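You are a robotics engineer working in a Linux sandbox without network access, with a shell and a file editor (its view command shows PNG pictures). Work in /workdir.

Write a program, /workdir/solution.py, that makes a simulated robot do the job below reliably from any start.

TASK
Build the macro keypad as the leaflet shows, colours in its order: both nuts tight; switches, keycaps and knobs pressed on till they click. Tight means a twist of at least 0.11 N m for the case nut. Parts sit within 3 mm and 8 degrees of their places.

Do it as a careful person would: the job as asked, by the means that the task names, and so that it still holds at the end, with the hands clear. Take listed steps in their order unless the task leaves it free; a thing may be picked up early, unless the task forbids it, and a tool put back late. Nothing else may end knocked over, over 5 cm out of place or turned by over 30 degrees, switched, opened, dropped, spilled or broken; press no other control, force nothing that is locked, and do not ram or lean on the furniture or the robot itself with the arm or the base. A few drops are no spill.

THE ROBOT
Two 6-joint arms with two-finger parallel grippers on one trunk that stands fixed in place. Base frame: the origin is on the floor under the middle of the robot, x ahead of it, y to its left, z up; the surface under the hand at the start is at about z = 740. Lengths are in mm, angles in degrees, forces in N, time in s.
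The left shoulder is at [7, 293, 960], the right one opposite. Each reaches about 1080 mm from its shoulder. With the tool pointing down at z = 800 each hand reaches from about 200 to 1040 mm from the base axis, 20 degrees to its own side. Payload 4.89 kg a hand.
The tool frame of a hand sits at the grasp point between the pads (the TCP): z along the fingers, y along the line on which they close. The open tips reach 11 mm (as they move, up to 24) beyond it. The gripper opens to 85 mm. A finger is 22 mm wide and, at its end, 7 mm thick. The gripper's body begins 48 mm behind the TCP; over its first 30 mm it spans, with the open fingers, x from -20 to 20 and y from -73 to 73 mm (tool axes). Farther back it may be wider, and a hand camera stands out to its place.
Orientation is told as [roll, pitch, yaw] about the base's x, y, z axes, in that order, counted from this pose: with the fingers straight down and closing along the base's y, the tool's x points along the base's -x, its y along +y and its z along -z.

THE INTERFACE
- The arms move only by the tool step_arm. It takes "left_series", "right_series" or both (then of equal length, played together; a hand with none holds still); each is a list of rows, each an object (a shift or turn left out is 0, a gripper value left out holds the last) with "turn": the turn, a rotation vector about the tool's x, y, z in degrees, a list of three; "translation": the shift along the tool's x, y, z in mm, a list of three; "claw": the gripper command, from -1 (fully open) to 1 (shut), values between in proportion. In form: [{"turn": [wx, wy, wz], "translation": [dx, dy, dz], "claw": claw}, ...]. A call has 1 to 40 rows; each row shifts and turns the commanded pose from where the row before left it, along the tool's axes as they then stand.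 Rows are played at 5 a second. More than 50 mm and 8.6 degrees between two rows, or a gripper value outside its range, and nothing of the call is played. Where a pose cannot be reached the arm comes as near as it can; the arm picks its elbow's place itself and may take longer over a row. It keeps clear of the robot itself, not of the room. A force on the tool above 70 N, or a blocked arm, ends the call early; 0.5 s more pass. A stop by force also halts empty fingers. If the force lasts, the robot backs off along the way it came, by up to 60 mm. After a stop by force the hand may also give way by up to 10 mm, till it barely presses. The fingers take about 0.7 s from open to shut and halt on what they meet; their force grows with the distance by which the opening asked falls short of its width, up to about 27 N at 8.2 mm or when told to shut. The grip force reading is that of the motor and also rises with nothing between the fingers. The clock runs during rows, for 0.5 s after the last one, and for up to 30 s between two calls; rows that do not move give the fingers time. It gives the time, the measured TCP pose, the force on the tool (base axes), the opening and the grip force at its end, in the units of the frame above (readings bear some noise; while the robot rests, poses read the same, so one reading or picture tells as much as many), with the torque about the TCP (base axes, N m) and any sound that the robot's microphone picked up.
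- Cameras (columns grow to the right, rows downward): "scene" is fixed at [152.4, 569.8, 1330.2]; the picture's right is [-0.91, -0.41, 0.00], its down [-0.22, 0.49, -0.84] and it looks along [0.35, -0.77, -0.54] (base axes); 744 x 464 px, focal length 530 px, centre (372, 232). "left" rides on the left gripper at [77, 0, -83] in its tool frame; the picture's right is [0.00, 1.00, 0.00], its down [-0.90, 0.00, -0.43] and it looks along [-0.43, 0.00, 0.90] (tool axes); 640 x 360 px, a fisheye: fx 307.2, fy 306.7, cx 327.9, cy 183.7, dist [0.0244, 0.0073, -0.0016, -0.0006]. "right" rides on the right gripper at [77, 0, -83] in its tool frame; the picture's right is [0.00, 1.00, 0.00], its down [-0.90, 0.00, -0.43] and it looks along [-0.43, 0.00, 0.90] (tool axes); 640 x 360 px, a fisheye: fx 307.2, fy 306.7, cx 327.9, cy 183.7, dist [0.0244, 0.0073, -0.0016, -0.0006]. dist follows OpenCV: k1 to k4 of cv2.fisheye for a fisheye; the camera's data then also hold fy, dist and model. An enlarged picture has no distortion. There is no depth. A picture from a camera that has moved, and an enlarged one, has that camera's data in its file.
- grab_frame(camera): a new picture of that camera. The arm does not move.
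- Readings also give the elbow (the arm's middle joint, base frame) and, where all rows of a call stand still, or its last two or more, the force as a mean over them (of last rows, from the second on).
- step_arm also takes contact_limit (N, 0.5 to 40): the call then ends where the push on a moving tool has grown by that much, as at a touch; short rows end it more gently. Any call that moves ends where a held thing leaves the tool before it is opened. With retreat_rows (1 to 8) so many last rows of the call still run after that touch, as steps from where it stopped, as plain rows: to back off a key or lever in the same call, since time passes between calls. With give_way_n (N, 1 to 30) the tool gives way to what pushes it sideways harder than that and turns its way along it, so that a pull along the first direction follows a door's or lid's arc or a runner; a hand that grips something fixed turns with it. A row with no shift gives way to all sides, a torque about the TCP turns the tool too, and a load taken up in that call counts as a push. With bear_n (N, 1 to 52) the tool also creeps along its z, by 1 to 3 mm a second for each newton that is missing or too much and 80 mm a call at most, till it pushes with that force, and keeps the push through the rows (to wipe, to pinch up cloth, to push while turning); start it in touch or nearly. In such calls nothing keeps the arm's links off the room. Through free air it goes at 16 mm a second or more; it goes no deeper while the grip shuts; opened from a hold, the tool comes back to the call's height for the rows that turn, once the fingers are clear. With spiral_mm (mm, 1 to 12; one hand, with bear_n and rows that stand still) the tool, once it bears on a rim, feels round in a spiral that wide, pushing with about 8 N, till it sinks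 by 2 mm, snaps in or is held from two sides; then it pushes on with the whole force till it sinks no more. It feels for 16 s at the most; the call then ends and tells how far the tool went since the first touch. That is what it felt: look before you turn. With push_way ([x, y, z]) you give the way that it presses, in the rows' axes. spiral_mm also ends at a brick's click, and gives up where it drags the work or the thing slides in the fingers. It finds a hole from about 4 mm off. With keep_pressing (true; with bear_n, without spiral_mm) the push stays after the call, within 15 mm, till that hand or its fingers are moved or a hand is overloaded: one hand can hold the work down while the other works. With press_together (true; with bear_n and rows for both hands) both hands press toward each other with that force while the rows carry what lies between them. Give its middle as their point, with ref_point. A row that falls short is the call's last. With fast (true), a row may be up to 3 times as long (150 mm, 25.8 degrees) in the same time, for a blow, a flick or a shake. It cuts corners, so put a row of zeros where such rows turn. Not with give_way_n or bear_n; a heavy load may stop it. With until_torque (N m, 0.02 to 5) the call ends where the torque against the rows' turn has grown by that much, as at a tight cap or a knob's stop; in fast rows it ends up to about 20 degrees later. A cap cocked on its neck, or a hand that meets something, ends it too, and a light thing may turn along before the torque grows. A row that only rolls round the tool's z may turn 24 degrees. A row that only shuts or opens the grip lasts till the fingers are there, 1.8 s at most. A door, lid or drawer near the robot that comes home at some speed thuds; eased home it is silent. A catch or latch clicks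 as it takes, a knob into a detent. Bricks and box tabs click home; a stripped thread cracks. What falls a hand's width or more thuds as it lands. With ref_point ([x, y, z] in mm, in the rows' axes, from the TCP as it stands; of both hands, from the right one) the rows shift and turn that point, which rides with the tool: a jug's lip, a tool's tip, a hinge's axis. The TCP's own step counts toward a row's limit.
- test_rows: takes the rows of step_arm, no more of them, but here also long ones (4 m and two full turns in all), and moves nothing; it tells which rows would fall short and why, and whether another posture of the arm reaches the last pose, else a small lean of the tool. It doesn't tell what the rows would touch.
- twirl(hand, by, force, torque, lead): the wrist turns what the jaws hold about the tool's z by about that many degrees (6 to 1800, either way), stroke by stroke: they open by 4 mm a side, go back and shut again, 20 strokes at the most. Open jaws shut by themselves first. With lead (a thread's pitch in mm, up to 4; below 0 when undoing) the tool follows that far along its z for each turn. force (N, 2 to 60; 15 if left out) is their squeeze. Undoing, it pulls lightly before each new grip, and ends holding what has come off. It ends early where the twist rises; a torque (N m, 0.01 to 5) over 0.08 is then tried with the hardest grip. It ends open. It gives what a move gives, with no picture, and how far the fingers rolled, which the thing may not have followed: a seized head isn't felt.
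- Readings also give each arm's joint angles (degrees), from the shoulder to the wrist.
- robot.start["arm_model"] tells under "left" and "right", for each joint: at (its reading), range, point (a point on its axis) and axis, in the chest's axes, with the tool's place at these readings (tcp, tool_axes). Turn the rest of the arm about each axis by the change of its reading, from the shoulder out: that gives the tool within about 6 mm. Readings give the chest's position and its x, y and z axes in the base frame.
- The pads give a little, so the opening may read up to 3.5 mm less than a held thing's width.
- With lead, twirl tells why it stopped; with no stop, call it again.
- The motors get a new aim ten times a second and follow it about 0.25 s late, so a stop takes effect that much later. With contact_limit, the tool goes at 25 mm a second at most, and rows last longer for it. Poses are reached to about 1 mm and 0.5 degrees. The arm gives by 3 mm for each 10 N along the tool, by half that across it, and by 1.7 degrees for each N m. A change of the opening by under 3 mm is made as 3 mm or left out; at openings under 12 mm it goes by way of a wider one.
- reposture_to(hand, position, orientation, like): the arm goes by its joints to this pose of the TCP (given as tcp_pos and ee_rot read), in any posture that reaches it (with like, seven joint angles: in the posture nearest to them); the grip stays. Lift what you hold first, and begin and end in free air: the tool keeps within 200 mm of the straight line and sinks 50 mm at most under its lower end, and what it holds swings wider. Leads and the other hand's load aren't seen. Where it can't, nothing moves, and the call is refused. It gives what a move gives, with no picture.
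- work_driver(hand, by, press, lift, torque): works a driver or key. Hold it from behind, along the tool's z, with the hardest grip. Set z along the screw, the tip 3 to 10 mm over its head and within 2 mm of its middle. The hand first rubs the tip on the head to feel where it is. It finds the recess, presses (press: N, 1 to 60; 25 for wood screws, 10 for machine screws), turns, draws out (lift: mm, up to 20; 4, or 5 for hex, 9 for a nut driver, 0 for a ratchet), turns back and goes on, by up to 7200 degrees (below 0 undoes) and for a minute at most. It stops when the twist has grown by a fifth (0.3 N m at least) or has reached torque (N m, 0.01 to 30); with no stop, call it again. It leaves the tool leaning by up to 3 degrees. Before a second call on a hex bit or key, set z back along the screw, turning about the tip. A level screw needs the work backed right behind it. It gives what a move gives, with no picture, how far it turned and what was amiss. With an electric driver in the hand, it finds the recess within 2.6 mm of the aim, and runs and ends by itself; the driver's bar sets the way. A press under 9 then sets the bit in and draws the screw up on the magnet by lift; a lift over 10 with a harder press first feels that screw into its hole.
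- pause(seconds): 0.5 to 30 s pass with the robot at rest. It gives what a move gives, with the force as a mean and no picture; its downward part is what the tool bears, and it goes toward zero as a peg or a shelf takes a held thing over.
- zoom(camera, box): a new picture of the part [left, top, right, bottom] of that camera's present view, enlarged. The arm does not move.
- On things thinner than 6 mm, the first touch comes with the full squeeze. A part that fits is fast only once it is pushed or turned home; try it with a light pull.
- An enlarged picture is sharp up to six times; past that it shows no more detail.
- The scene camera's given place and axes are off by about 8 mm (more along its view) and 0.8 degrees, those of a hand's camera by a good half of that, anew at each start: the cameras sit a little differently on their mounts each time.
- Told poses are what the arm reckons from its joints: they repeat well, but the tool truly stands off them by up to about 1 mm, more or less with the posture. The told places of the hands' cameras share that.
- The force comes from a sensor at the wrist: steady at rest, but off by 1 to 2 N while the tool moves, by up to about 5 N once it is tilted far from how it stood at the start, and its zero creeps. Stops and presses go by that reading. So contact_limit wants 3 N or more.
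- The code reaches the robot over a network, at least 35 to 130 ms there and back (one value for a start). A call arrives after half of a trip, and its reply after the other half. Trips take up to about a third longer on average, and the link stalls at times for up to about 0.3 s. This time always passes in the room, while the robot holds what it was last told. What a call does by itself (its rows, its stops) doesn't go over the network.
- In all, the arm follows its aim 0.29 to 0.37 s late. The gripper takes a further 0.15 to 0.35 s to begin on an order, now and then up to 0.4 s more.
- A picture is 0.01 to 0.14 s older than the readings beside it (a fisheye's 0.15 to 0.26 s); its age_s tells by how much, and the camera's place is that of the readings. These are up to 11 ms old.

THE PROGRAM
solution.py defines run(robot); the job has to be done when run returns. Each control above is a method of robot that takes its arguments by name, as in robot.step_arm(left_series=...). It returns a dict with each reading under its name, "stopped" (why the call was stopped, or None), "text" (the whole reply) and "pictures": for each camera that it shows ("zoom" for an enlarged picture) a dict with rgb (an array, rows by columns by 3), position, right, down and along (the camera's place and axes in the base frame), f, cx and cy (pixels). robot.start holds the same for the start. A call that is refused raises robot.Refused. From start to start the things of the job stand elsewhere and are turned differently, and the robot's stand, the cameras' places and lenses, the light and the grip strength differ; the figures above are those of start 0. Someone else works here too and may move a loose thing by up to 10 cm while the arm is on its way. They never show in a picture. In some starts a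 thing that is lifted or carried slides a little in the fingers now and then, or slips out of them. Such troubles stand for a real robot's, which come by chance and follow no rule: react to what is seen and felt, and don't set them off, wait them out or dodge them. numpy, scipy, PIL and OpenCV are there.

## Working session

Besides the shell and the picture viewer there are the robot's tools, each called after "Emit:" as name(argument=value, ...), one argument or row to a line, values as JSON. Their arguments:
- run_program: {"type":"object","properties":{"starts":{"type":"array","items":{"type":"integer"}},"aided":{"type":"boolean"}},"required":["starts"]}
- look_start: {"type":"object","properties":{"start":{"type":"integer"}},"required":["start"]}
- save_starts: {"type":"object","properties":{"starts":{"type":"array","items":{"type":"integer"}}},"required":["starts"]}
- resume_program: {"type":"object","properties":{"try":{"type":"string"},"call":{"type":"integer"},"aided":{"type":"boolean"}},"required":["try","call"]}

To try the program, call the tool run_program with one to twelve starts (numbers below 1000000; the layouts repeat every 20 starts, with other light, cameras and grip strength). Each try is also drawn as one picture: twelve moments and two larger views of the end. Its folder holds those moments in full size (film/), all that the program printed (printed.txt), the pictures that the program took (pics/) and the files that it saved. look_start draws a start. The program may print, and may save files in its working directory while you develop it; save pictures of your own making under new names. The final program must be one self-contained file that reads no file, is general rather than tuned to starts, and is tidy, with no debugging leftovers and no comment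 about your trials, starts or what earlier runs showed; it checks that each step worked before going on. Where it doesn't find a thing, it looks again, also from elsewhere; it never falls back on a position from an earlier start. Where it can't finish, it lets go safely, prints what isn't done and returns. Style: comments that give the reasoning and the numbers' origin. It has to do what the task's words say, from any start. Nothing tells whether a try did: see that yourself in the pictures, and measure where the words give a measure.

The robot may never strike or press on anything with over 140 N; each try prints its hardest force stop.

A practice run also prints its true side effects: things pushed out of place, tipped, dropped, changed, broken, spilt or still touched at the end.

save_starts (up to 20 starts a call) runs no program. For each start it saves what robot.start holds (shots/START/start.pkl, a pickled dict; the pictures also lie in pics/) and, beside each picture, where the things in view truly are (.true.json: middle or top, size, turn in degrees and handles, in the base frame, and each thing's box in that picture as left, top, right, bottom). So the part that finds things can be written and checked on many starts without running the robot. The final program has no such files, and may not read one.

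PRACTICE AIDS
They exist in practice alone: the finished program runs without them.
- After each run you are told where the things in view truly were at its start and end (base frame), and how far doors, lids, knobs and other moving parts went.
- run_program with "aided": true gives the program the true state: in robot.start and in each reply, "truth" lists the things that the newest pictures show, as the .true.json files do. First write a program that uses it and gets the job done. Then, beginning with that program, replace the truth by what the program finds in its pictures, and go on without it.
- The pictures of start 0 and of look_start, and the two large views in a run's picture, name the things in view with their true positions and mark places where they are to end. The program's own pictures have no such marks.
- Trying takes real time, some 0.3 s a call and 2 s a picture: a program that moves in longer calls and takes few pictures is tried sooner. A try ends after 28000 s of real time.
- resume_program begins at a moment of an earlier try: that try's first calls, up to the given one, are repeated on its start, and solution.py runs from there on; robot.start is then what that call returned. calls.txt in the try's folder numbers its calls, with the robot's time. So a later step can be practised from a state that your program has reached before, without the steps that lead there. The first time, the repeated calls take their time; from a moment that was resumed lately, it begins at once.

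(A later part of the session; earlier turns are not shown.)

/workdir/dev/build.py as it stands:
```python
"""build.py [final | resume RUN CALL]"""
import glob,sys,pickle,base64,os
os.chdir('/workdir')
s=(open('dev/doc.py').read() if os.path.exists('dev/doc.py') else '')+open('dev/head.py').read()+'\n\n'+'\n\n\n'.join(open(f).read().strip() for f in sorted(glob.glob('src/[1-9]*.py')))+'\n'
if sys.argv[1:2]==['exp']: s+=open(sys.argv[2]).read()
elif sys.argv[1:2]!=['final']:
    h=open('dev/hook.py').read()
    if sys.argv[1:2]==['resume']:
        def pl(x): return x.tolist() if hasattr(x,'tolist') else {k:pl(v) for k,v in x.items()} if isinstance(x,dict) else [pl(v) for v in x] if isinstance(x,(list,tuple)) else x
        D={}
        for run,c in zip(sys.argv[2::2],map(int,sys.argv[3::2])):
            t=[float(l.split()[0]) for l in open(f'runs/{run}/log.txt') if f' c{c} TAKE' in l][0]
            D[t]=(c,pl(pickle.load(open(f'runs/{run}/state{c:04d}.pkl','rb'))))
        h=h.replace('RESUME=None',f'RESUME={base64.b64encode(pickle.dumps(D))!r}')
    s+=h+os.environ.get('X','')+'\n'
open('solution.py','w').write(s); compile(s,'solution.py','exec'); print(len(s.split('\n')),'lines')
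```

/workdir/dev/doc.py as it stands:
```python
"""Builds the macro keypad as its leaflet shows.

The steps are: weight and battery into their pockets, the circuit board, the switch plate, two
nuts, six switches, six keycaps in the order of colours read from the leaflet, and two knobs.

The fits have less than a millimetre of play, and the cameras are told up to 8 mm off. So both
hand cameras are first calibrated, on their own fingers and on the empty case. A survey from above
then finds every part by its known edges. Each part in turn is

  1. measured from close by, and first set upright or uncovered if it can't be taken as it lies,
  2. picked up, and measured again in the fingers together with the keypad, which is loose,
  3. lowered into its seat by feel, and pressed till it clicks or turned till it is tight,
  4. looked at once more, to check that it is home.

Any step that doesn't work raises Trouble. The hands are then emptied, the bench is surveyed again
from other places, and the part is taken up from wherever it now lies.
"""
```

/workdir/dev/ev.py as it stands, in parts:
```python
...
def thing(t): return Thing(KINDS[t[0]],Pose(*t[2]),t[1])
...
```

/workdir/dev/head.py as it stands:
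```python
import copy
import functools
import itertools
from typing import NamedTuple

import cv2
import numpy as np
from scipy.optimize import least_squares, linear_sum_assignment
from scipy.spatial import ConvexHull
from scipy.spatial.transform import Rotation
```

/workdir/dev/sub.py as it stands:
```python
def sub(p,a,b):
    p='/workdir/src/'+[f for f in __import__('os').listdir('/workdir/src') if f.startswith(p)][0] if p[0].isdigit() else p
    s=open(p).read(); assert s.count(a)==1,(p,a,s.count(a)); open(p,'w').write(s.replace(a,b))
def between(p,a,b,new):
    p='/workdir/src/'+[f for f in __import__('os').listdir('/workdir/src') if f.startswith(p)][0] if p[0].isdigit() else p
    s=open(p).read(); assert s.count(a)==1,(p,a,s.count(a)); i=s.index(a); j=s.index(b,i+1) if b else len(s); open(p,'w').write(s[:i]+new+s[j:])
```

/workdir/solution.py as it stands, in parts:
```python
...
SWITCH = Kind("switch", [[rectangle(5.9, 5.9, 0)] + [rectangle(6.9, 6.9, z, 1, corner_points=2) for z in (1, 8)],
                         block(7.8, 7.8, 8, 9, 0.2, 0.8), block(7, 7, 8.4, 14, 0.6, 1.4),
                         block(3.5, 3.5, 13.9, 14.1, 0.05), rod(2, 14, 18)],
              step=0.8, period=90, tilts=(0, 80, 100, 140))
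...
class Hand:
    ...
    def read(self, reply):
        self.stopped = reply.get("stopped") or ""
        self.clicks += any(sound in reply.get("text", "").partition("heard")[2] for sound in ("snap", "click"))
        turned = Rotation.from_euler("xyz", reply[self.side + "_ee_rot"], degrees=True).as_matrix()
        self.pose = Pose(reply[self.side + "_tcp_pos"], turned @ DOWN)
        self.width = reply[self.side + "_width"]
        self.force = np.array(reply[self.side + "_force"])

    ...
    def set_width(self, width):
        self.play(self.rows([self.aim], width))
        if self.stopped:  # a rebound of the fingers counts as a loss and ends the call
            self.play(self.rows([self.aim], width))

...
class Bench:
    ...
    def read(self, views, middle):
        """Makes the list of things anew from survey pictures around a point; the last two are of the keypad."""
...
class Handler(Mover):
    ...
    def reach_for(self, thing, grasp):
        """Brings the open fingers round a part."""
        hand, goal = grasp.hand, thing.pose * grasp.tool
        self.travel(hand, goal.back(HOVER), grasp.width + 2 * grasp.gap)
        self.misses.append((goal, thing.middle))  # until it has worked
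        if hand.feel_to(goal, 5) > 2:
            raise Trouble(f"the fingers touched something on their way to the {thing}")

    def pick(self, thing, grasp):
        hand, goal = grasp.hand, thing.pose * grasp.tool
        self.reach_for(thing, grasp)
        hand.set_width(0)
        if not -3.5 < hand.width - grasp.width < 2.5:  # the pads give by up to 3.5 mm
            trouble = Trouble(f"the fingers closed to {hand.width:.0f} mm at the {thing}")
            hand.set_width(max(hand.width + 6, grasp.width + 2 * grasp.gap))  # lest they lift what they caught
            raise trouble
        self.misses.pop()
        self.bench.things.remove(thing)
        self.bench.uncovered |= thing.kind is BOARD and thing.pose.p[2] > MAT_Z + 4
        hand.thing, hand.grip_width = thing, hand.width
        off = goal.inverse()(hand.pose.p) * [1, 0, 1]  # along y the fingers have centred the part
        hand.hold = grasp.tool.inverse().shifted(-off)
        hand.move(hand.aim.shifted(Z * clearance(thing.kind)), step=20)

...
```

```bash
cd /workdir; cat > /tmp/e2.py <<'E'
exec(open('dev/sub.py').read())
sub('60','''        self.reach_for(thing, grasp)
        hand.set_width(0)
''','''        self.reach_for(thing, grasp)
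        if thing.kind is SWITCH:  # the fingers overlap it by only 4 mm, so they meet it gently lest they ride up
            hand.set_width(grasp.width - 1)
        hand.set_width(0)
''')
E
python /tmp/e2.py; python dev/build.py final; awk 'length>120' solution.py | wc -l; diff /tmp/final_051.py solution.py; cp solution.py /tmp/final_054.py
```

```text
2220 lines
0
1615a1616,1629
> def pinches(thing):
>     """(cost, tool pose in the part's frame, width) for upright fingers that close along a small part's lean.
> 
>     One that leans in a hole falls back after a push, and fingers that leaned with it would meet the
>     plate. A pinch stands it up, but leaves its height in the fingers unsure, hence the high cost.
>     """
>     kind, axis = thing.kind, thing.pose.R[:, 2]
>     for like, tips, aside in itertools.product(likenesses(kind), (2, 4, 6, 8), (0, 3, -3)):
>         R = turn_onto(axis, Z) @ thing.pose.R @ like.R @ DOWN
>         width = np.ptp(kind.points @ like.R[:, 1])
>         tool = Pose(thing.pose(Z * tips) - R @ [aside, 0, tip_depth(width)], R)
>         yield 25 + 30 * abs(axis @ R[:, 0]) + tips + 0.4 * abs(aside), thing.pose.inverse() * tool, width
> 
> 
1709a1724,1726
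>         if kind in SMALL and thing.pose.tilt < 50:
>             options += [(cost, Grasp(hand, tool, width, gap))
>                         for cost, tool, width in pinches(thing) for hand in self.hands for gap in (6, 4)]
1808a1826,1827
>         if thing.kind is SWITCH:  # the fingers overlap it by only 4 mm, so they meet it gently lest they ride up
>             hand.set_width(grasp.width - 1)
```

Emit:
run_program(
  starts=[131,132,134,135,136,150],
)

```text
start 131: the program ran to its end; ended at 1195 s after 532 calls; force stops 0; side effects: none; picture: runs/054_start131/film.png
truly, at the start (base frame, mm): brass weight middle [804.0, 191.0, 753.0], turned -9.0 degrees; battery pack middle [784.0, 320.0, 753.0], turned 180.0 degrees; circuit board middle [848.0, 192.0, 767.0], turned -96.0 degrees; switch plate middle [879.0, 3.0, 752.0], turned -90.0 degrees; case nut middle [822.0, -158.0, 756.0], turned -80.0 degrees; case nut middle [771.0, -319.0, 756.0], turned -101.0 degrees; keypad switch middle [622.0, 119.0, 757.0], turned -99.0 degrees; keypad switch middle [635.0, 300.0, 757.0], turned 137.0 degrees; keypad switch middle [694.0, 199.0, 757.0], turned 28.0 degrees; keypad switch middle [535.0, 114.0, 749.0], turned 51.0 degrees; keypad switch middle [565.0, 180.0, 749.0], turned -75.0 degrees; keypad switch middle [690.0, 251.0, 757.0], turned 29.0 degrees; red blank keycap middle [465.0, -89.0, 746.0], turned 18.0 degrees; orange blank keycap middle [658.0, -239.0, 754.0], turned -93.0 degrees; yellow blank keycap middle [585.0, -203.0, 746.0], turned -169.0 degrees; green blank keycap middle [641.0, -188.0, 754.0], turned 89.0 degrees
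truly, at the end (base frame, mm): brass weight middle [709.0, 49.0, 758.0], turned -90.0 degrees; battery pack middle [709.0, -42.0, 758.0], turned -90.0 degrees; circuit board middle [709.0, 3.0, 774.0], turned -90.0 degrees; switch plate middle [709.0, 4.0, 769.0], turned -90.0 degrees; case nut middle [717.0, -105.0, 781.0], turned -85.0 degrees; case nut middle [717.0, 111.0, 781.0], turned -100.0 degrees; keypad switch middle [709.0, 84.0, 774.0], turned 0.0 degrees; keypad switch middle [709.0, 46.0, 774.0], turned 90.0 degrees; keypad switch middle [709.0, 26.0, 774.0], turned -90.0 degrees; keypad switch middle [709.0, 65.0, 774.0], turned -90.0 degrees; keypad switch middle [709.0, 7.0, 774.0], turned 180.0 degrees; keypad switch middle [709.0, -12.0, 774.0], turned -91.0 degrees; red blank keycap middle [709.0, 84.0, 786.0], turned 0.0 degrees; orange blank keycap middle [709.0, 65.0, 786.0], turned -180.0 degrees; yellow blank keycap middle [709.0, 46.0, 786.0], turned 90.0 degrees; green blank keycap middle [709.0, 26.0, 786.0], turned 1.0 degrees

start 132: the program ran to its end; ended at 1432 s after 618 calls; force stops 0; side effects: none; picture: runs/054_start132/film.png
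truly, at the start (base frame, mm): brass weight middle [804.0, 152.0, 753.0], turned -49.0 degrees; battery pack middle [785.0, 239.0, 753.0], turned 142.0 degrees; circuit board middle [841.0, 3.0, 768.0], turned -89.0 degrees; switch plate middle [879.0, -47.0, 752.0], turned -90.0 degrees; case nut middle [760.0, -230.0, 756.0], turned -100.0 degrees; case nut middle [967.0, -326.0, 748.0], turned 143.0 degrees; keypad switch middle [644.0, 50.0, 757.0], turned 44.0 degrees; keypad switch middle [480.0, 133.0, 749.0], turned 61.0 degrees; keypad switch middle [638.0, 129.0, 757.0], turned -31.0 degrees; keypad switch middle [629.0, 207.0, 757.0], turned -4.0 degrees; keypad switch middle [603.0, 241.0, 748.0], turned 1.0 degrees; keypad switch middle [542.0, 86.0, 749.0], turned 49.0 degrees; red blank keycap middle [647.0, -323.0, 754.0], turned -156.0 degrees; orange blank keycap middle [711.0, -232.0, 754.0], turned 32.0 degrees; yellow blank keycap middle [514.0, -374.0, 746.0], turned -85.0 degrees; green blank keycap middle [707.0, -334.0, 754.0], turned 112.0 degrees
truly, at the end (base frame, mm): brass weight middle [708.0, 0.0, 758.0], turned 90.0 degrees; battery pack middle [709.0, -91.0, 758.0], turned -90.0 degrees; circuit board middle [708.0, -45.0, 774.0], turned -90.0 degrees; switch plate middle [708.0, -46.0, 769.0], turned -90.0 degrees; case nut middle [716.0, 62.0, 781.0], turned -105.0 degrees; case nut middle [716.0, -154.0, 781.0], turned 155.0 degrees; keypad switch middle [708.0, 35.0, 774.0], turned 90.0 degrees; keypad switch middle [708.0, -23.0, 774.0], turned -90.0 degrees; keypad switch middle [708.0, 16.0, 774.0], turned 180.0 degrees; keypad switch middle [708.0, -42.0, 774.0], turned -90.0 degrees; keypad switch middle [708.0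, -61.0, 774.0], turned -90.0 degrees; keypad switch middle [708.0, -3.0, 774.0], turned -90.0 degrees; red blank keycap middle [708.0, 35.0, 786.0], turned -90.0 degrees; orange blank keycap middle [708.0, 16.0, 786.0], turned -90.0 degrees; yellow blank keycap middle [708.0, -3.0, 786.0], turned -180.0 degrees; green blank keycap middle [708.0, -23.0, 786.0], turned 0.0 degrees
knob, attempt 1: the fingers touched something on their way to the knob

start 134: the program ran to its end; ended at 1303 s after 568 calls; force stops 0; side effects: none; picture: runs/054_start134/film.png
truly, at the start (base frame, mm): brass weight middle [714.0, 84.0, 753.0], turned -140.0 degrees; battery pack middle [775.0, 228.0, 753.0], turned -48.0 degrees; circuit board middle [754.0, -102.0, 768.0], turned -71.0 degrees; switch plate middle [779.0, -97.0, 752.0], turned -90.0 degrees; case nut middle [711.0, -276.0, 756.0], turned 99.0 degrees; case nut middle [876.0, -357.0, 748.0], turned 10.0 degrees; keypad switch middle [421.0, 230.0, 749.0], turned 160.0 degrees; keypad switch middle [393.0, 113.0, 749.0], turned 131.0 degrees; keypad switch middle [601.0, 76.0, 757.0], turned -178.0 degrees; keypad switch middle [532.0, 113.0, 757.0], turned 50.0 degrees; keypad switch middle [505.0, 29.0, 748.0], turned 95.0 degrees; keypad switch middle [529.0, 195.0, 757.0], turned -127.0 degrees; red blank keycap middle [476.0, -287.0, 746.0], turned -21.0 degrees; orange blank keycap middle [504.0, -385.0, 746.0], turned -102.0 degrees; yellow blank keycap middle [378.0, -412.0, 746.0], turned -4.0 degrees; green blank keycap middle [533.0, -289.0, 754.0], turned 64.0 degrees
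truly, at the end (base frame, mm): brass weight middle [608.0, -52.0, 758.0], turned -90.0 degrees; battery pack middle [608.0, -141.0, 758.0], turned -90.0 degrees; circuit board middle [608.0, -96.0, 774.0], turned -91.0 degrees; switch plate middle [608.0, -96.0, 769.0], turned -91.0 degrees; case nut middle [617.0, 12.0, 781.0], turned 84.0 degrees; case nut middle [615.0, -204.0, 781.0], turned -22.0 degrees; keypad switch middle [608.0, -54.0, 774.0], turned 89.0 degrees; keypad switch middle [608.0, -92.0, 774.0], turned 89.0 degrees; keypad switch middle [609.0, -16.0, 774.0], turned -90.0 degrees; keypad switch middle [609.0, -35.0, 774.0], turned -90.0 degrees; keypad switch middle [608.0, -111.0, 774.0], turned 89.0 degrees; keypad switch middle [608.0, -73.0, 774.0], turned 179.0 degrees; red blank keycap middle [609.0, -16.0, 786.0], turned 90.0 degrees; orange blank keycap middle [609.0, -35.0, 786.0], turned -1.0 degrees; yellow blank keycap middle [608.0, -54.0, 786.0], turned -91.0 degrees; green blank keycap middle [608.0, -73.0, 786.0], turned -1.0 degrees
switch, attempt 1: the fingers closed to 0 mm at the switch

start 135: the program ran to its end; ended at 1338 s after 599 calls; force stops 0; side effects: none; picture: runs/054_start135/film.png
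truly, at the start (base frame, mm): brass weight middle [638.0, 208.0, 753.0], turned 92.0 degrees; battery pack middle [749.0, 288.0, 753.0], turned 40.0 degrees; circuit board middle [653.0, 99.0, 769.0], turned 90.0 degrees; switch plate middle [725.0, -27.0, 752.0], turned -103.0 degrees; case nut middle [635.0, -149.0, 756.0], turned 67.0 degrees; case nut middle [667.0, -233.0, 756.0], turned -97.0 degrees; keypad switch middle [458.0, 283.0, 749.0], turned -180.0 degrees; keypad switch middle [562.0, 156.0, 757.0], turned 66.0 degrees; keypad switch middle [429.0, 172.0, 749.0], turned 179.0 degrees; keypad switch middle [484.0, 249.0, 757.0], turned 73.0 degrees; keypad switch middle [527.0, 161.0, 757.0], turned -173.0 degrees; keypad switch middle [503.0, 116.0, 757.0], turned 57.0 degrees; red blank keycap middle [515.0, -276.0, 754.0], turned 78.0 degrees; orange blank keycap middle [408.0, -184.0, 746.0], turned -161.0 degrees; yellow blank keycap middle [459.0, -238.0, 750.0], turned 78.0 degrees; green blank keycap middle [499.0, -82.0, 754.0], turned 177.0 degrees
truly, at the end (base frame, mm): brass weight middle [559.0, 48.0, 758.0], turned 90.0 degrees; battery pack middle [559.0, -42.0, 758.0], turned -91.0 degrees; circuit board middle [559.0, 3.0, 774.0], turned -90.0 degrees; switch plate middle [559.0, 3.0, 769.0], turned -90.0 degrees; case nut middle [567.0, 111.0, 781.0], turned 26.0 degrees; case nut middle [567.0, -105.0, 781.0], turned -119.0 degrees; keypad switch middle [559.0, 64.0, 774.0], turned 90.0 degrees; keypad switch middle [559.0, 26.0, 774.0], turned -90.0 degrees; keypad switch middle [559.0, 45.0, 774.0], turned 90.0 degrees; keypad switch middle [559.0, 7.0, 774.0], turned 0.0 degrees; keypad switch middle [559.0, -12.0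, 774.0], turned 90.0 degrees; keypad switch middle [559.0, 83.0, 774.0], turned 180.0 degrees; red blank keycap middle [559.0, 83.0, 786.0], turned 180.0 degrees; orange blank keycap middle [559.0, 64.0, 786.0], turned 90.0 degrees; yellow blank keycap middle [559.0, 45.0, 786.0], turned 0.0 degrees; green blank keycap middle [559.0, 26.0, 786.0], turned 90.0 degrees
switch, attempt 1: the switch isn't where it was
switch, attempt 1: no switch is to be seen

start 136: the program ran to its end; ended at 1607 s after 720 calls; force stops 0; side effects: none; picture: runs/054_start136/film.png
truly, at the start (base frame, mm): brass weight middle [795.0, 21.0, 753.0], turned 179.0 degrees; circuit board middle [801.0, 65.0, 769.0], turned -90.0 degrees; switch plate middle [879.0, -147.0, 752.0], turned -90.0 degrees; case nut middle [929.0, -291.0, 749.0], turned -91.0 degrees; case nut middle [885.0, -412.0, 756.0], turned -114.0 degrees; keypad switch middle [630.0, 109.0, 757.0], turned 49.0 degrees; keypad switch middle [548.0, -64.0, 749.0], turned 141.0 degrees; keypad switch middle [516.0, -14.0, 749.0], turned 28.0 degrees; keypad switch middle [639.0, -54.0, 757.0], turned -52.0 degrees; keypad switch middle [478.0, 22.0, 749.0], turned -172.0 degrees; keypad switch middle [589.0, 187.0, 749.0], turned -166.0 degrees; red blank keycap middle [597.0, -363.0, 746.0], turned -115.0 degrees; orange blank keycap middle [737.0, -382.0, 754.0], turned -27.0 degrees; yellow blank keycap middle [590.0, -416.0, 746.0], turned 84.0 degrees; green blank keycap middle [660.0, -445.0, 754.0], turned 155.0 degrees; blue blank keycap middle [697.0, -356.0, 754.0], turned 128.0 degrees
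truly, at the end (base frame, mm): brass weight middle [709.0, -102.0, 758.0], turned -90.0 degrees; circuit board middle [708.0, -146.0, 774.0], turned -90.0 degrees; switch plate middle [709.0, -147.0, 769.0], turned -90.0 degrees; case nut middle [716.0, -255.0, 781.0], turned -177.0 degrees; case nut middle [717.0, -39.0, 781.0], turned -98.0 degrees; keypad switch middle [709.0, -124.0, 774.0], turned -90.0 degrees; keypad switch middle [709.0, -105.0, 774.0], turned 0.0 degrees; keypad switch middle [709.0, -86.0, 774.0], turned -90.0 degrees; keypad switch middle [709.0, -67.0, 774.0], turned 0.0 degrees; keypad switch middle [709.0, -143.0, 774.0], turned 90.0 degrees; keypad switch middle [709.0, -162.0, 774.0], turned 89.0 degrees; red blank keycap middle [709.0, -67.0, 786.0], turned 0.0 degrees; orange blank keycap middle [709.0, -86.0, 786.0], turned -90.0 degrees; yellow blank keycap middle [709.0, -105.0, 786.0], turned 0.0 degrees; green blank keycap middle [709.0, -124.0, 786.0], turned 90.0 degrees; blue blank keycap middle [709.0, -143.0, 786.0], turned 90.0 degrees
nut, attempt 1: the nut left the fingers
switch, attempt 1: the switch left the fingers
yellow cap, attempt 1: the yellow cap left the fingers

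start 150: the program ran to its end; ended at 1342 s after 595 calls; force stops 0; side effects: none; picture: runs/054_start150/film.png
truly, at the start (base frame, mm): brass weight middle [748.0, 228.0, 753.0], turned -85.0 degrees; battery pack middle [834.0, 327.0, 753.0], turned -31.0 degrees; circuit board middle [793.0, 54.0, 768.0], turned -72.0 degrees; switch plate middle [836.0, 86.0, 752.0], turned 97.0 degrees; case nut middle [781.0, -138.0, 756.0], turned 87.0 degrees; case nut middle [765.0, -235.0, 756.0], turned 143.0 degrees; keypad switch middle [599.0, 91.0, 757.0], turned -41.0 degrees; keypad switch middle [495.0, 324.0, 749.0], turned -51.0 degrees; keypad switch middle [599.0, 205.0, 757.0], turned 53.0 degrees; keypad switch middle [540.0, 185.0, 749.0], turned 125.0 degrees; keypad switch middle [646.0, 206.0, 757.0], turned -81.0 degrees; keypad switch middle [667.0, 169.0, 757.0], turned 89.0 degrees; red blank keycap middle [553.0, -178.0, 746.0], turned 78.0 degrees; orange blank keycap middle [668.0, -266.0, 754.0], turned 164.0 degrees; yellow blank keycap middle [555.0, -218.0, 746.0], turned 44.0 degrees; green blank keycap middle [477.0, -197.0, 746.0], turned 114.0 degrees
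truly, at the end (base frame, mm): brass weight middle [658.0, 51.0, 758.0], turned -90.0 degrees; battery pack middle [658.0, -39.0, 758.0], turned -90.0 degrees; circuit board middle [658.0, 5.0, 774.0], turned -91.0 degrees; switch plate middle [658.0, 5.0, 769.0], turned -91.0 degrees; case nut middle [665.0, -102.0, 781.0], turned 74.0 degrees; case nut middle [667.0, 114.0, 781.0], turned 140.0 degrees; keypad switch middle [659.0, 86.0, 774.0], turned 0.0 degrees; keypad switch middle [659.0, 67.0, 774.0], turned -91.0 degrees; keypad switch middle [658.0, 9.0, 774.0], turned -1.0 degrees; keypad switch middle [658.0, -10.0, 774.0], turned 0.0 degrees; keypad switch middle [658.0, 28.0, 774.0], turned 179.0 degrees; keypad switch middle [658.0, 48.0, 774.0], turned 0.0 degrees; red blank keycap middle [659.0, 86.0, 786.0], turned 0.0 degrees; orange blank keycap middle [659.0, 67.0, 786.0], turned 90.0 degrees; yellow blank keycap middle [659.0, 48.0, 786.0], turned -91.0 degrees; green blank keycap middle [658.0, 28.0, 786.0], turned -1.0 degrees
weight, attempt 1: the weight left the fingers
nut, attempt 1: the fingers closed to 0 mm at the nut
```

Emit:
run_program(
  starts=[157,143,146,149],
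)

```text
start 157: the program ran to its end; ended at 1380 s after 629 calls; force stops 0; side effects: none; picture: runs/055_start157/film.png
truly, at the start (base frame, mm): battery pack middle [682.0, 153.0, 753.0], turned -70.0 degrees; circuit board middle [669.0, 27.0, 766.0], turned -74.0 degrees; switch plate middle [740.0, -200.0, 752.0], turned -87.0 degrees; case nut middle [747.0, -367.0, 756.0], turned -45.0 degrees; case nut middle [740.0, -476.0, 756.0], turned -11.0 degrees; keypad switch middle [430.0, 109.0, 749.0], turned -38.0 degrees; keypad switch middle [486.0, 8.0, 757.0], turned 2.0 degrees; keypad switch middle [458.0, 49.0, 749.0], turned -5.0 degrees; keypad switch middle [544.0, 79.0, 757.0], turned -53.0 degrees; keypad switch middle [457.0, -38.0, 749.0], turned -15.0 degrees; keypad switch middle [507.0, 132.0, 757.0], turned 0.0 degrees; red blank keycap middle [464.0, -354.0, 753.0], turned -50.0 degrees; orange blank keycap middle [456.0, -404.0, 746.0], turned 161.0 degrees; yellow blank keycap middle [457.0, -458.0, 750.0], turned -63.0 degrees; green blank keycap middle [509.0, -451.0, 754.0], turned 53.0 degrees; blue blank keycap middle [512.0, -343.0, 754.0], turned 30.0 degrees
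truly, at the end (base frame, mm): battery pack middle [558.0, -190.0, 758.0], turned -90.0 degrees; circuit board middle [558.0, -145.0, 774.0], turned -90.0 degrees; switch plate middle [558.0, -145.0, 769.0], turned -90.0 degrees; case nut middle [566.0, -253.0, 781.0], turned -42.0 degrees; case nut middle [566.0, -37.0, 781.0], turned 5.0 degrees; keypad switch middle [558.0, -141.0, 774.0], turned -180.0 degrees; keypad switch middle [557.0, -65.0, 774.0], turned 91.0 degrees; keypad switch middle [557.0, -122.0, 774.0], turned -90.0 degrees; keypad switch middle [557.0, -84.0, 774.0], turned 180.0 degrees; keypad switch middle [557.0, -103.0, 774.0], turned -90.0 degrees; keypad switch middle [558.0, -160.0, 774.0], turned -90.0 degrees; red blank keycap middle [557.0, -65.0, 786.0], turned 90.0 degrees; orange blank keycap middle [557.0, -84.0, 786.0], turned 90.0 degrees; yellow blank keycap middle [557.0, -103.0, 786.0], turned -180.0 degrees; green blank keycap middle [557.0, -122.0, 786.0], turned 0.0 degrees; blue blank keycap middle [558.0, -141.0, 786.0], turned -90.0 degrees
orange cap, attempt 1: the fingers touched something on their way to the orange cap
orange cap, attempt 2: the fingers touched something on their way to the orange cap

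start 143: the program ran to its end; ended at 1292 s after 591 calls; force stops 0; side effects: none; picture: runs/055_start143/film.png
truly, at the start (base frame, mm): brass weight middle [785.0, -10.0, 753.0], turned 176.0 degrees; battery pack middle [870.0, 227.0, 753.0], turned -111.0 degrees; circuit board middle [801.0, -47.0, 769.0], turned -90.0 degrees; switch plate middle [879.0, -47.0, 752.0], turned -90.0 degrees; case nut middle [874.0, -201.0, 756.0], turned -33.0 degrees; case nut middle [880.0, -363.0, 756.0], turned -99.0 degrees; keypad switch middle [711.0, 267.0, 757.0], turned 130.0 degrees; keypad switch middle [681.0, 117.0, 757.0], turned -10.0 degrees; keypad switch middle [715.0, 117.0, 757.0], turned 141.0 degrees; keypad switch middle [625.0, 244.0, 757.0], turned -26.0 degrees; keypad switch middle [585.0, 124.0, 749.0], turned 51.0 degrees; keypad switch middle [625.0, 175.0, 757.0], turned 151.0 degrees; red blank keycap middle [619.0, -109.0, 754.0], turned -23.0 degrees; orange blank keycap middle [466.0, -267.0, 746.0], turned -131.0 degrees; yellow blank keycap middle [651.0, -175.0, 754.0], turned 130.0 degrees; green blank keycap middle [625.0, -343.0, 754.0], turned -127.0 degrees
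truly, at the end (base frame, mm): brass weight middle [708.0, -2.0, 758.0], turned -90.0 degrees; battery pack middle [708.0, -91.0, 758.0], turned -90.0 degrees; circuit board middle [708.0, -46.0, 774.0], turned -90.0 degrees; switch plate middle [708.0, -46.0, 769.0], turned -90.0 degrees; case nut middle [716.0, 62.0, 781.0], turned -32.0 degrees; case nut middle [716.0, -154.0, 781.0], turned -99.0 degrees; keypad switch middle [708.0, -61.0, 774.0], turned 0.0 degrees; keypad switch middle [708.0, 16.0, 774.0], turned -90.0 degrees; keypad switch middle [709.0, 35.0, 774.0], turned 180.0 degrees; keypad switch middle [708.0, -23.0, 774.0], turned -90.0 degrees; keypad switch middle [708.0, -4.0, 774.0], turned -90.0 degrees; keypad switch middle [708.0, -42.0, 774.0], turned 89.0 degrees; red blank keycap middle [709.0, 35.0, 786.0], turned -90.0 degrees; orange blank keycap middle [708.0, 16.0, 786.0], turned 89.0 degrees; yellow blank keycap middle [708.0, -4.0, 786.0], turned 0.0 degrees; green blank keycap middle [708.0, -23.0, 786.0], turned -180.0 degrees
battery, attempt 1: the fingers closed to 0 mm at the battery

start 146: the program ran to its end; ended at 1405 s after 606 calls; force stops 0; side effects: none; picture: runs/055_start146/film.png
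truly, at the start (base frame, mm): brass weight middle [648.0, -28.0, 753.0], turned 155.0 degrees; battery pack middle [678.0, 187.0, 753.0], turned -175.0 degrees; circuit board middle [666.0, 114.0, 769.0], turned -107.0 degrees; switch plate middle [729.0, -47.0, 752.0], turned -90.0 degrees; case nut middle [715.0, -269.0, 756.0], turned 116.0 degrees; case nut middle [769.0, -302.0, 748.0], turned -18.0 degrees; keypad switch middle [557.0, 110.0, 757.0], turned -149.0 degrees; keypad switch middle [448.0, 255.0, 749.0], turned 154.0 degrees; keypad switch middle [547.0, 262.0, 757.0], turned 128.0 degrees; keypad switch middle [386.0, 36.0, 749.0], turned -68.0 degrees; keypad switch middle [490.0, 205.0, 757.0], turned -93.0 degrees; keypad switch middle [578.0, 243.0, 757.0], turned -92.0 degrees; red blank keycap middle [334.0, -170.0, 746.0], turned -5.0 degrees; orange blank keycap middle [397.0, -296.0, 746.0], turned 79.0 degrees; yellow blank keycap middle [570.0, -297.0, 754.0], turned -105.0 degrees; green blank keycap middle [456.0, -242.0, 750.0], turned -50.0 degrees
truly, at the end (base frame, mm): brass weight middle [558.0, 0.0, 758.0], turned 89.0 degrees; battery pack middle [558.0, -91.0, 758.0], turned -90.0 degrees; circuit board middle [558.0, -45.0, 774.0], turned -90.0 degrees; switch plate middle [558.0, -45.0, 769.0], turned -90.0 degrees; case nut middle [566.0, 62.0, 781.0], turned 110.0 degrees; case nut middle [566.0, -154.0, 781.0], turned -26.0 degrees; keypad switch middle [558.0, 35.0, 774.0], turned -90.0 degrees; keypad switch middle [558.0, -3.0, 774.0], turned 90.0 degrees; keypad switch middle [558.0, -60.0, 774.0], turned 0.0 degrees; keypad switch middle [558.0, 16.0, 774.0], turned -180.0 degrees; keypad switch middle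 [558.0, -22.0, 774.0], turned -180.0 degrees; keypad switch middle [558.0, -41.0, 774.0], turned -180.0 degrees; red blank keycap middle [558.0, 35.0, 786.0], turned -90.0 degrees; orange blank keycap middle [558.0, 16.0, 786.0], turned 0.0 degrees; yellow blank keycap middle [558.0, -3.0, 786.0], turned 180.0 degrees; green blank keycap middle [558.0, -22.0, 786.0], turned -90.0 degrees
board, attempt 1: the board isn't where it was

start 149: the program ran to its end; ended at 1412 s after 643 calls; force stops 0; side effects: none; picture: runs/055_start149/film.png
truly, at the start (base frame, mm): brass weight middle [735.0, -119.0, 753.0], turned 113.0 degrees; battery pack middle [846.0, 101.0, 753.0], turned 71.0 degrees; circuit board middle [793.0, 15.0, 769.0], turned 77.0 degrees; switch plate middle [829.0, -147.0, 752.0], turned -90.0 degrees; case nut middle [753.0, -318.0, 756.0], turned 4.0 degrees; case nut middle [821.0, -447.0, 756.0], turned -46.0 degrees; keypad switch middle [480.0, -32.0, 749.0], turned -9.0 degrees; keypad switch middle [615.0, 180.0, 757.0], turned 2.0 degrees; keypad switch middle [576.0, 174.0, 757.0], turned -128.0 degrees; keypad switch middle [554.0, 62.0, 749.0], turned 175.0 degrees; keypad switch middle [685.0, 176.0, 757.0], turned -41.0 degrees; keypad switch middle [577.0, -58.0, 757.0], turned -73.0 degrees; red blank keycap middle [648.0, -392.0, 754.0], turned -22.0 degrees; orange blank keycap middle [559.0, -206.0, 750.0], turned 92.0 degrees; yellow blank keycap middle [572.0, -445.0, 754.0], turned 143.0 degrees; green blank keycap middle [540.0, -357.0, 746.0], turned 176.0 degrees
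truly, at the end (base frame, mm): brass weight middle [659.0, -102.0, 758.0], turned 90.0 degrees; battery pack middle [658.0, -192.0, 758.0], turned -90.0 degrees; circuit board middle [659.0, -147.0, 774.0], turned -90.0 degrees; switch plate middle [659.0, -147.0, 769.0], turned -90.0 degrees; case nut middle [667.0, -39.0, 781.0], turned -7.0 degrees; case nut middle [667.0, -255.0, 781.0], turned -42.0 degrees; keypad switch middle [659.0, -86.0, 774.0], turned -90.0 degrees; keypad switch middle [659.0, -162.0, 774.0], turned -90.0 degrees; keypad switch middle [659.0, -124.0, 774.0], turned -180.0 degrees; keypad switch middle [659.0, -105.0, 774.0], turned 90.0 degrees; keypad switch middle [659.0, -143.0, 774.0], turned -180.0 degrees; keypad switch middle [659.0, -67.0, 774.0], turned 0.0 degrees; red blank keycap middle [659.0, -67.0, 786.0], turned 90.0 degrees; orange blank keycap middle [659.0, -86.0, 786.0], turned 0.0 degrees; yellow blank keycap middle [659.0, -105.0, 786.0], turned 90.0 degrees; green blank keycap middle [659.0, -124.0, 786.0], turned -90.0 degrees
weight, attempt 1: the fingers touched something on their way to the weight
```

```bash
cd /workdir; cmp solution.py /tmp/final_054.py && cmp solution.py runs/055_start157/solution.py && echo same; cat > /tmp/m2.py <<'E'
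import cv2,glob,numpy as np
def pics(r): return sorted(glob.glob(r+'/pics/*_zoom.png'),key=lambda f:int(f.split('/')[-1].split('_')[0]))
runs=sorted(glob.glob('runs/054_*')+glob.glob('runs/055_*')); ims=[]
for r in runs:
    im=cv2.imread(pics(r)[-1]); im=cv2.resize(im[100:300],(800,250),interpolation=cv2.INTER_CUBIC); cv2.putText(im,r[-3:],(4,22),0,.8,(0,0,255),2); ims.append(im)
cv2.imwrite('/tmp/ends.png',np.vstack([np.hstack(ims[i:i+2]) for i in range(0,10,2)]))
rows=[]
for r in ('runs/054_start136','runs/055_start157'):
    got=[]
    for f in pics(r)[45:150]:
        im=cv2.imread(f); h=cv2.cvtColor(im,cv2.COLOR_BGR2HSV); blue=((abs(h[...,0].astype(int)-112)<14)&(h[...,1]>50)).mean()
        if blue>.13: got.append(f)
    got=got[:10]; row=[]
    for f in got:
        im=cv2.resize(cv2.imread(f),(260,260),interpolation=cv2.INTER_AREA); cv2.putText(im,r[-3:]+' '+f.split('/')[-1][:3],(4,18),0,.6,(0,0,255),2); row.append(im)
    row+=[np.zeros((260,260,3),np.uint8)]*(10-len(row)); rows+=[np.hstack(row[:5]),np.hstack(row[5:])]
cv2.imwrite('/tmp/pockets.png',np.vstack(rows))
E
python /tmp/m2.py; cat runs/05[45]_*/printed.txt | grep -cE "No click|Stopped|wrong way"
```

```text
same
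0
```

View /tmp/ends.png

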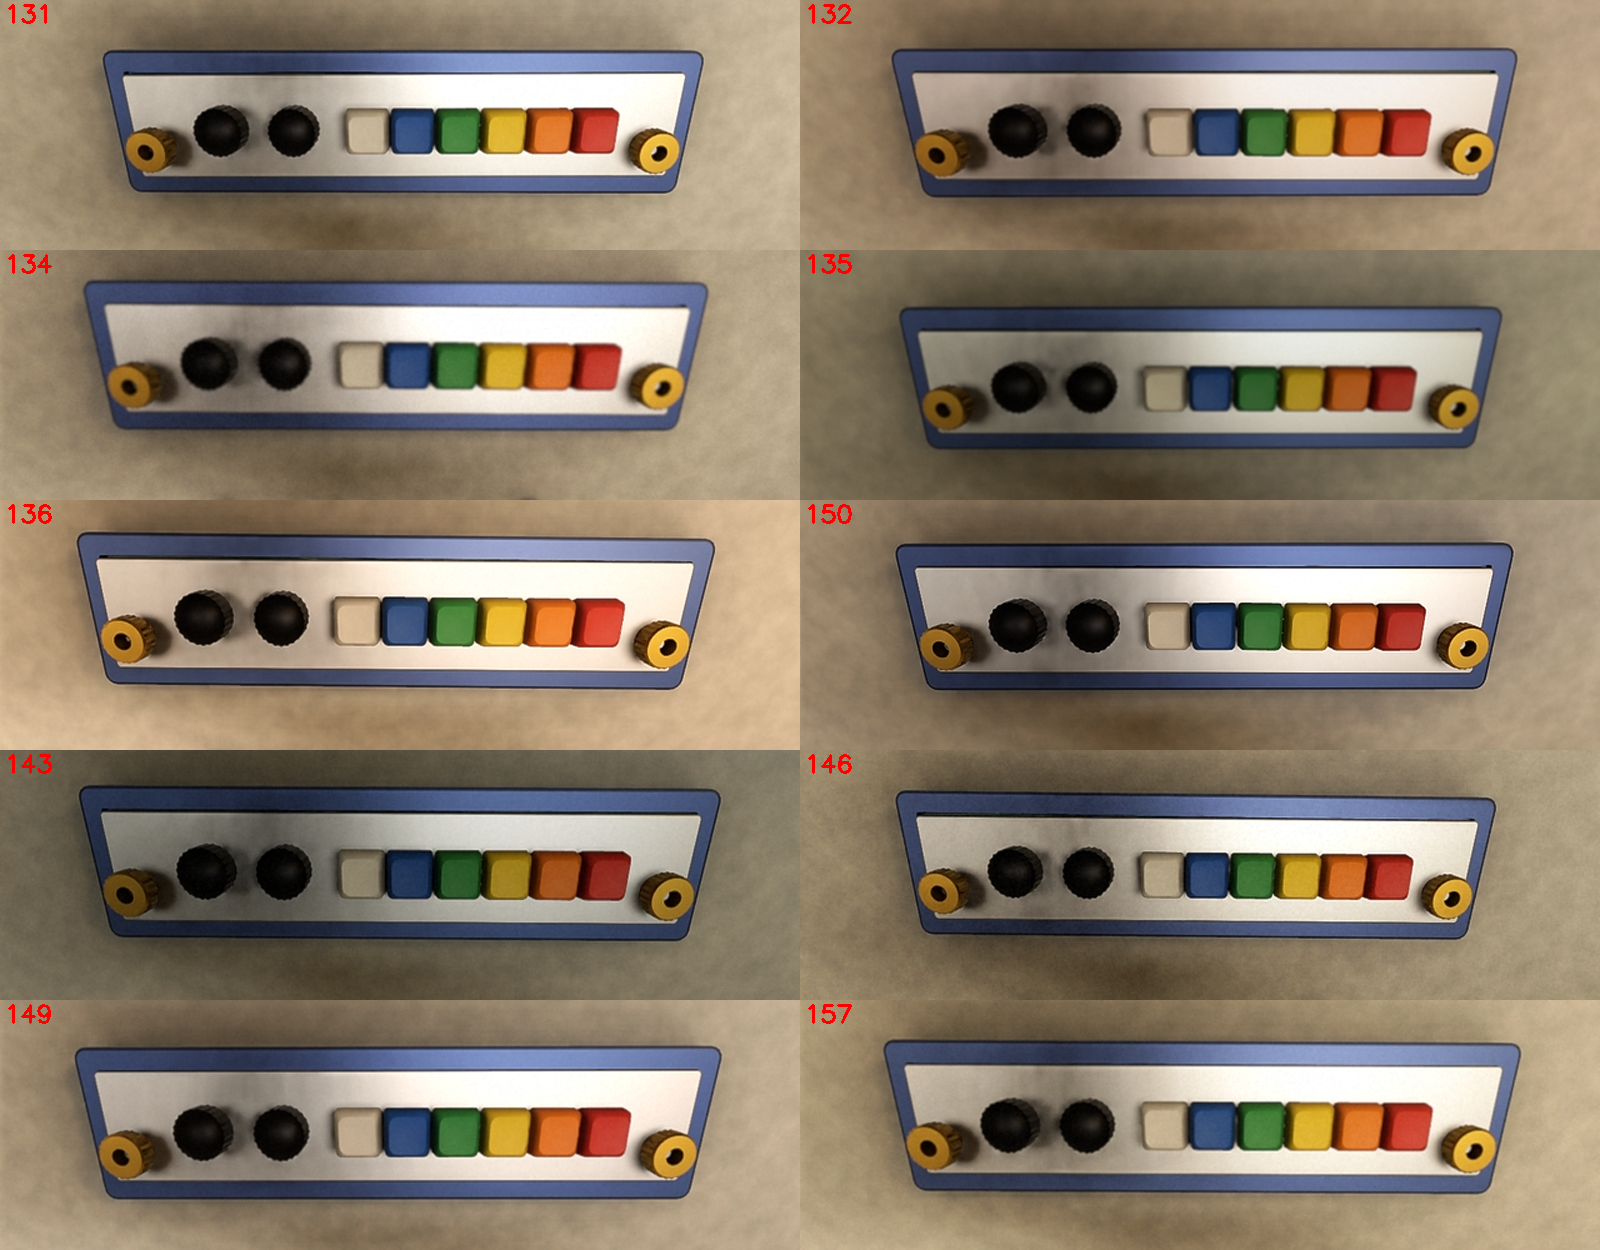

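View /tmp/pockets.png

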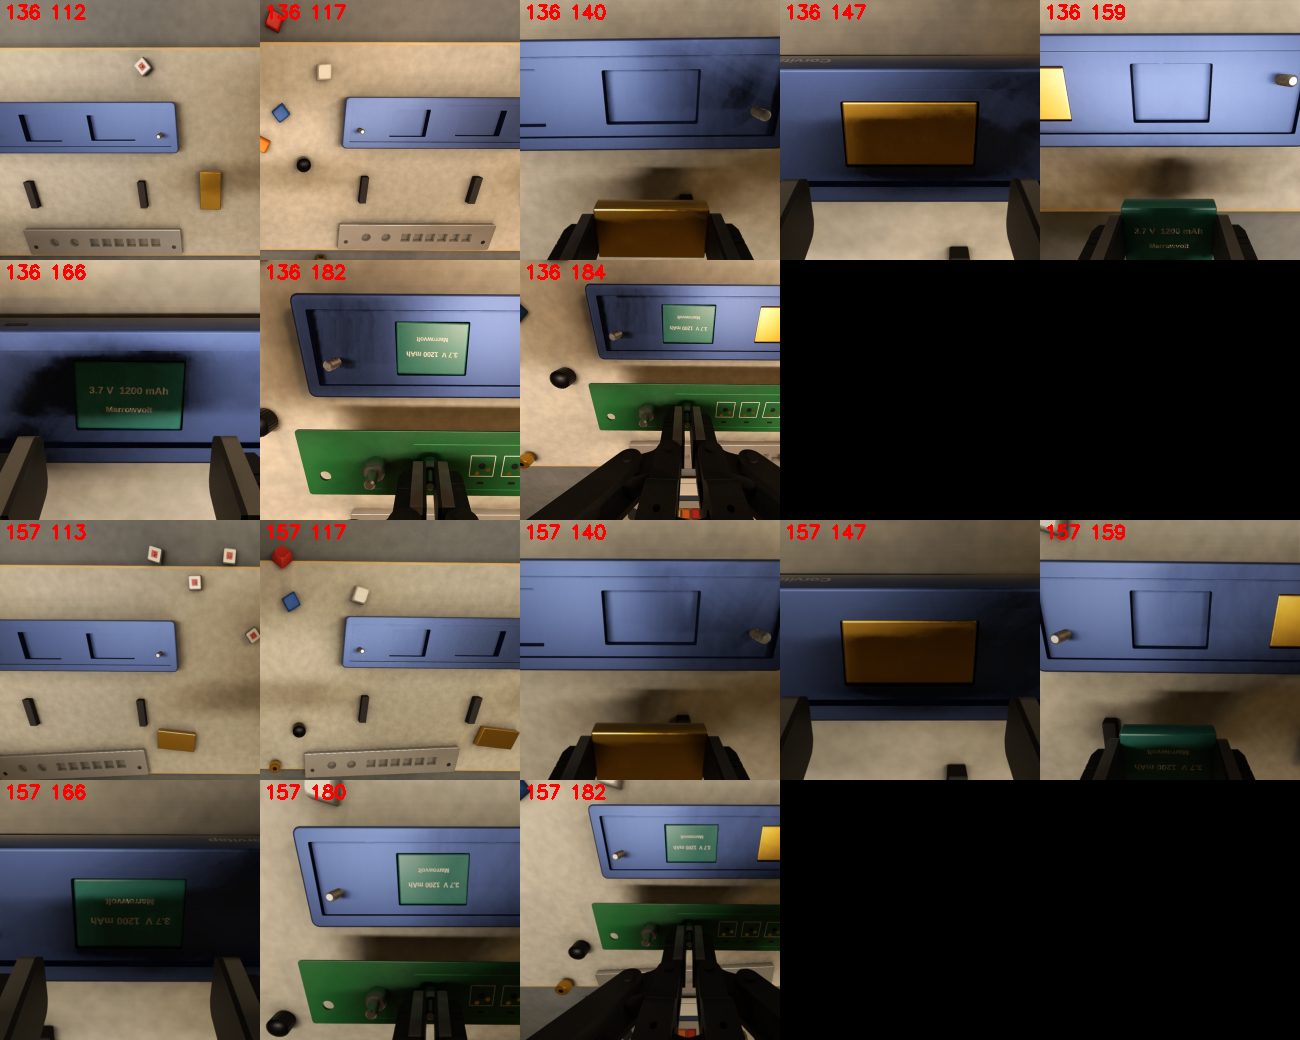

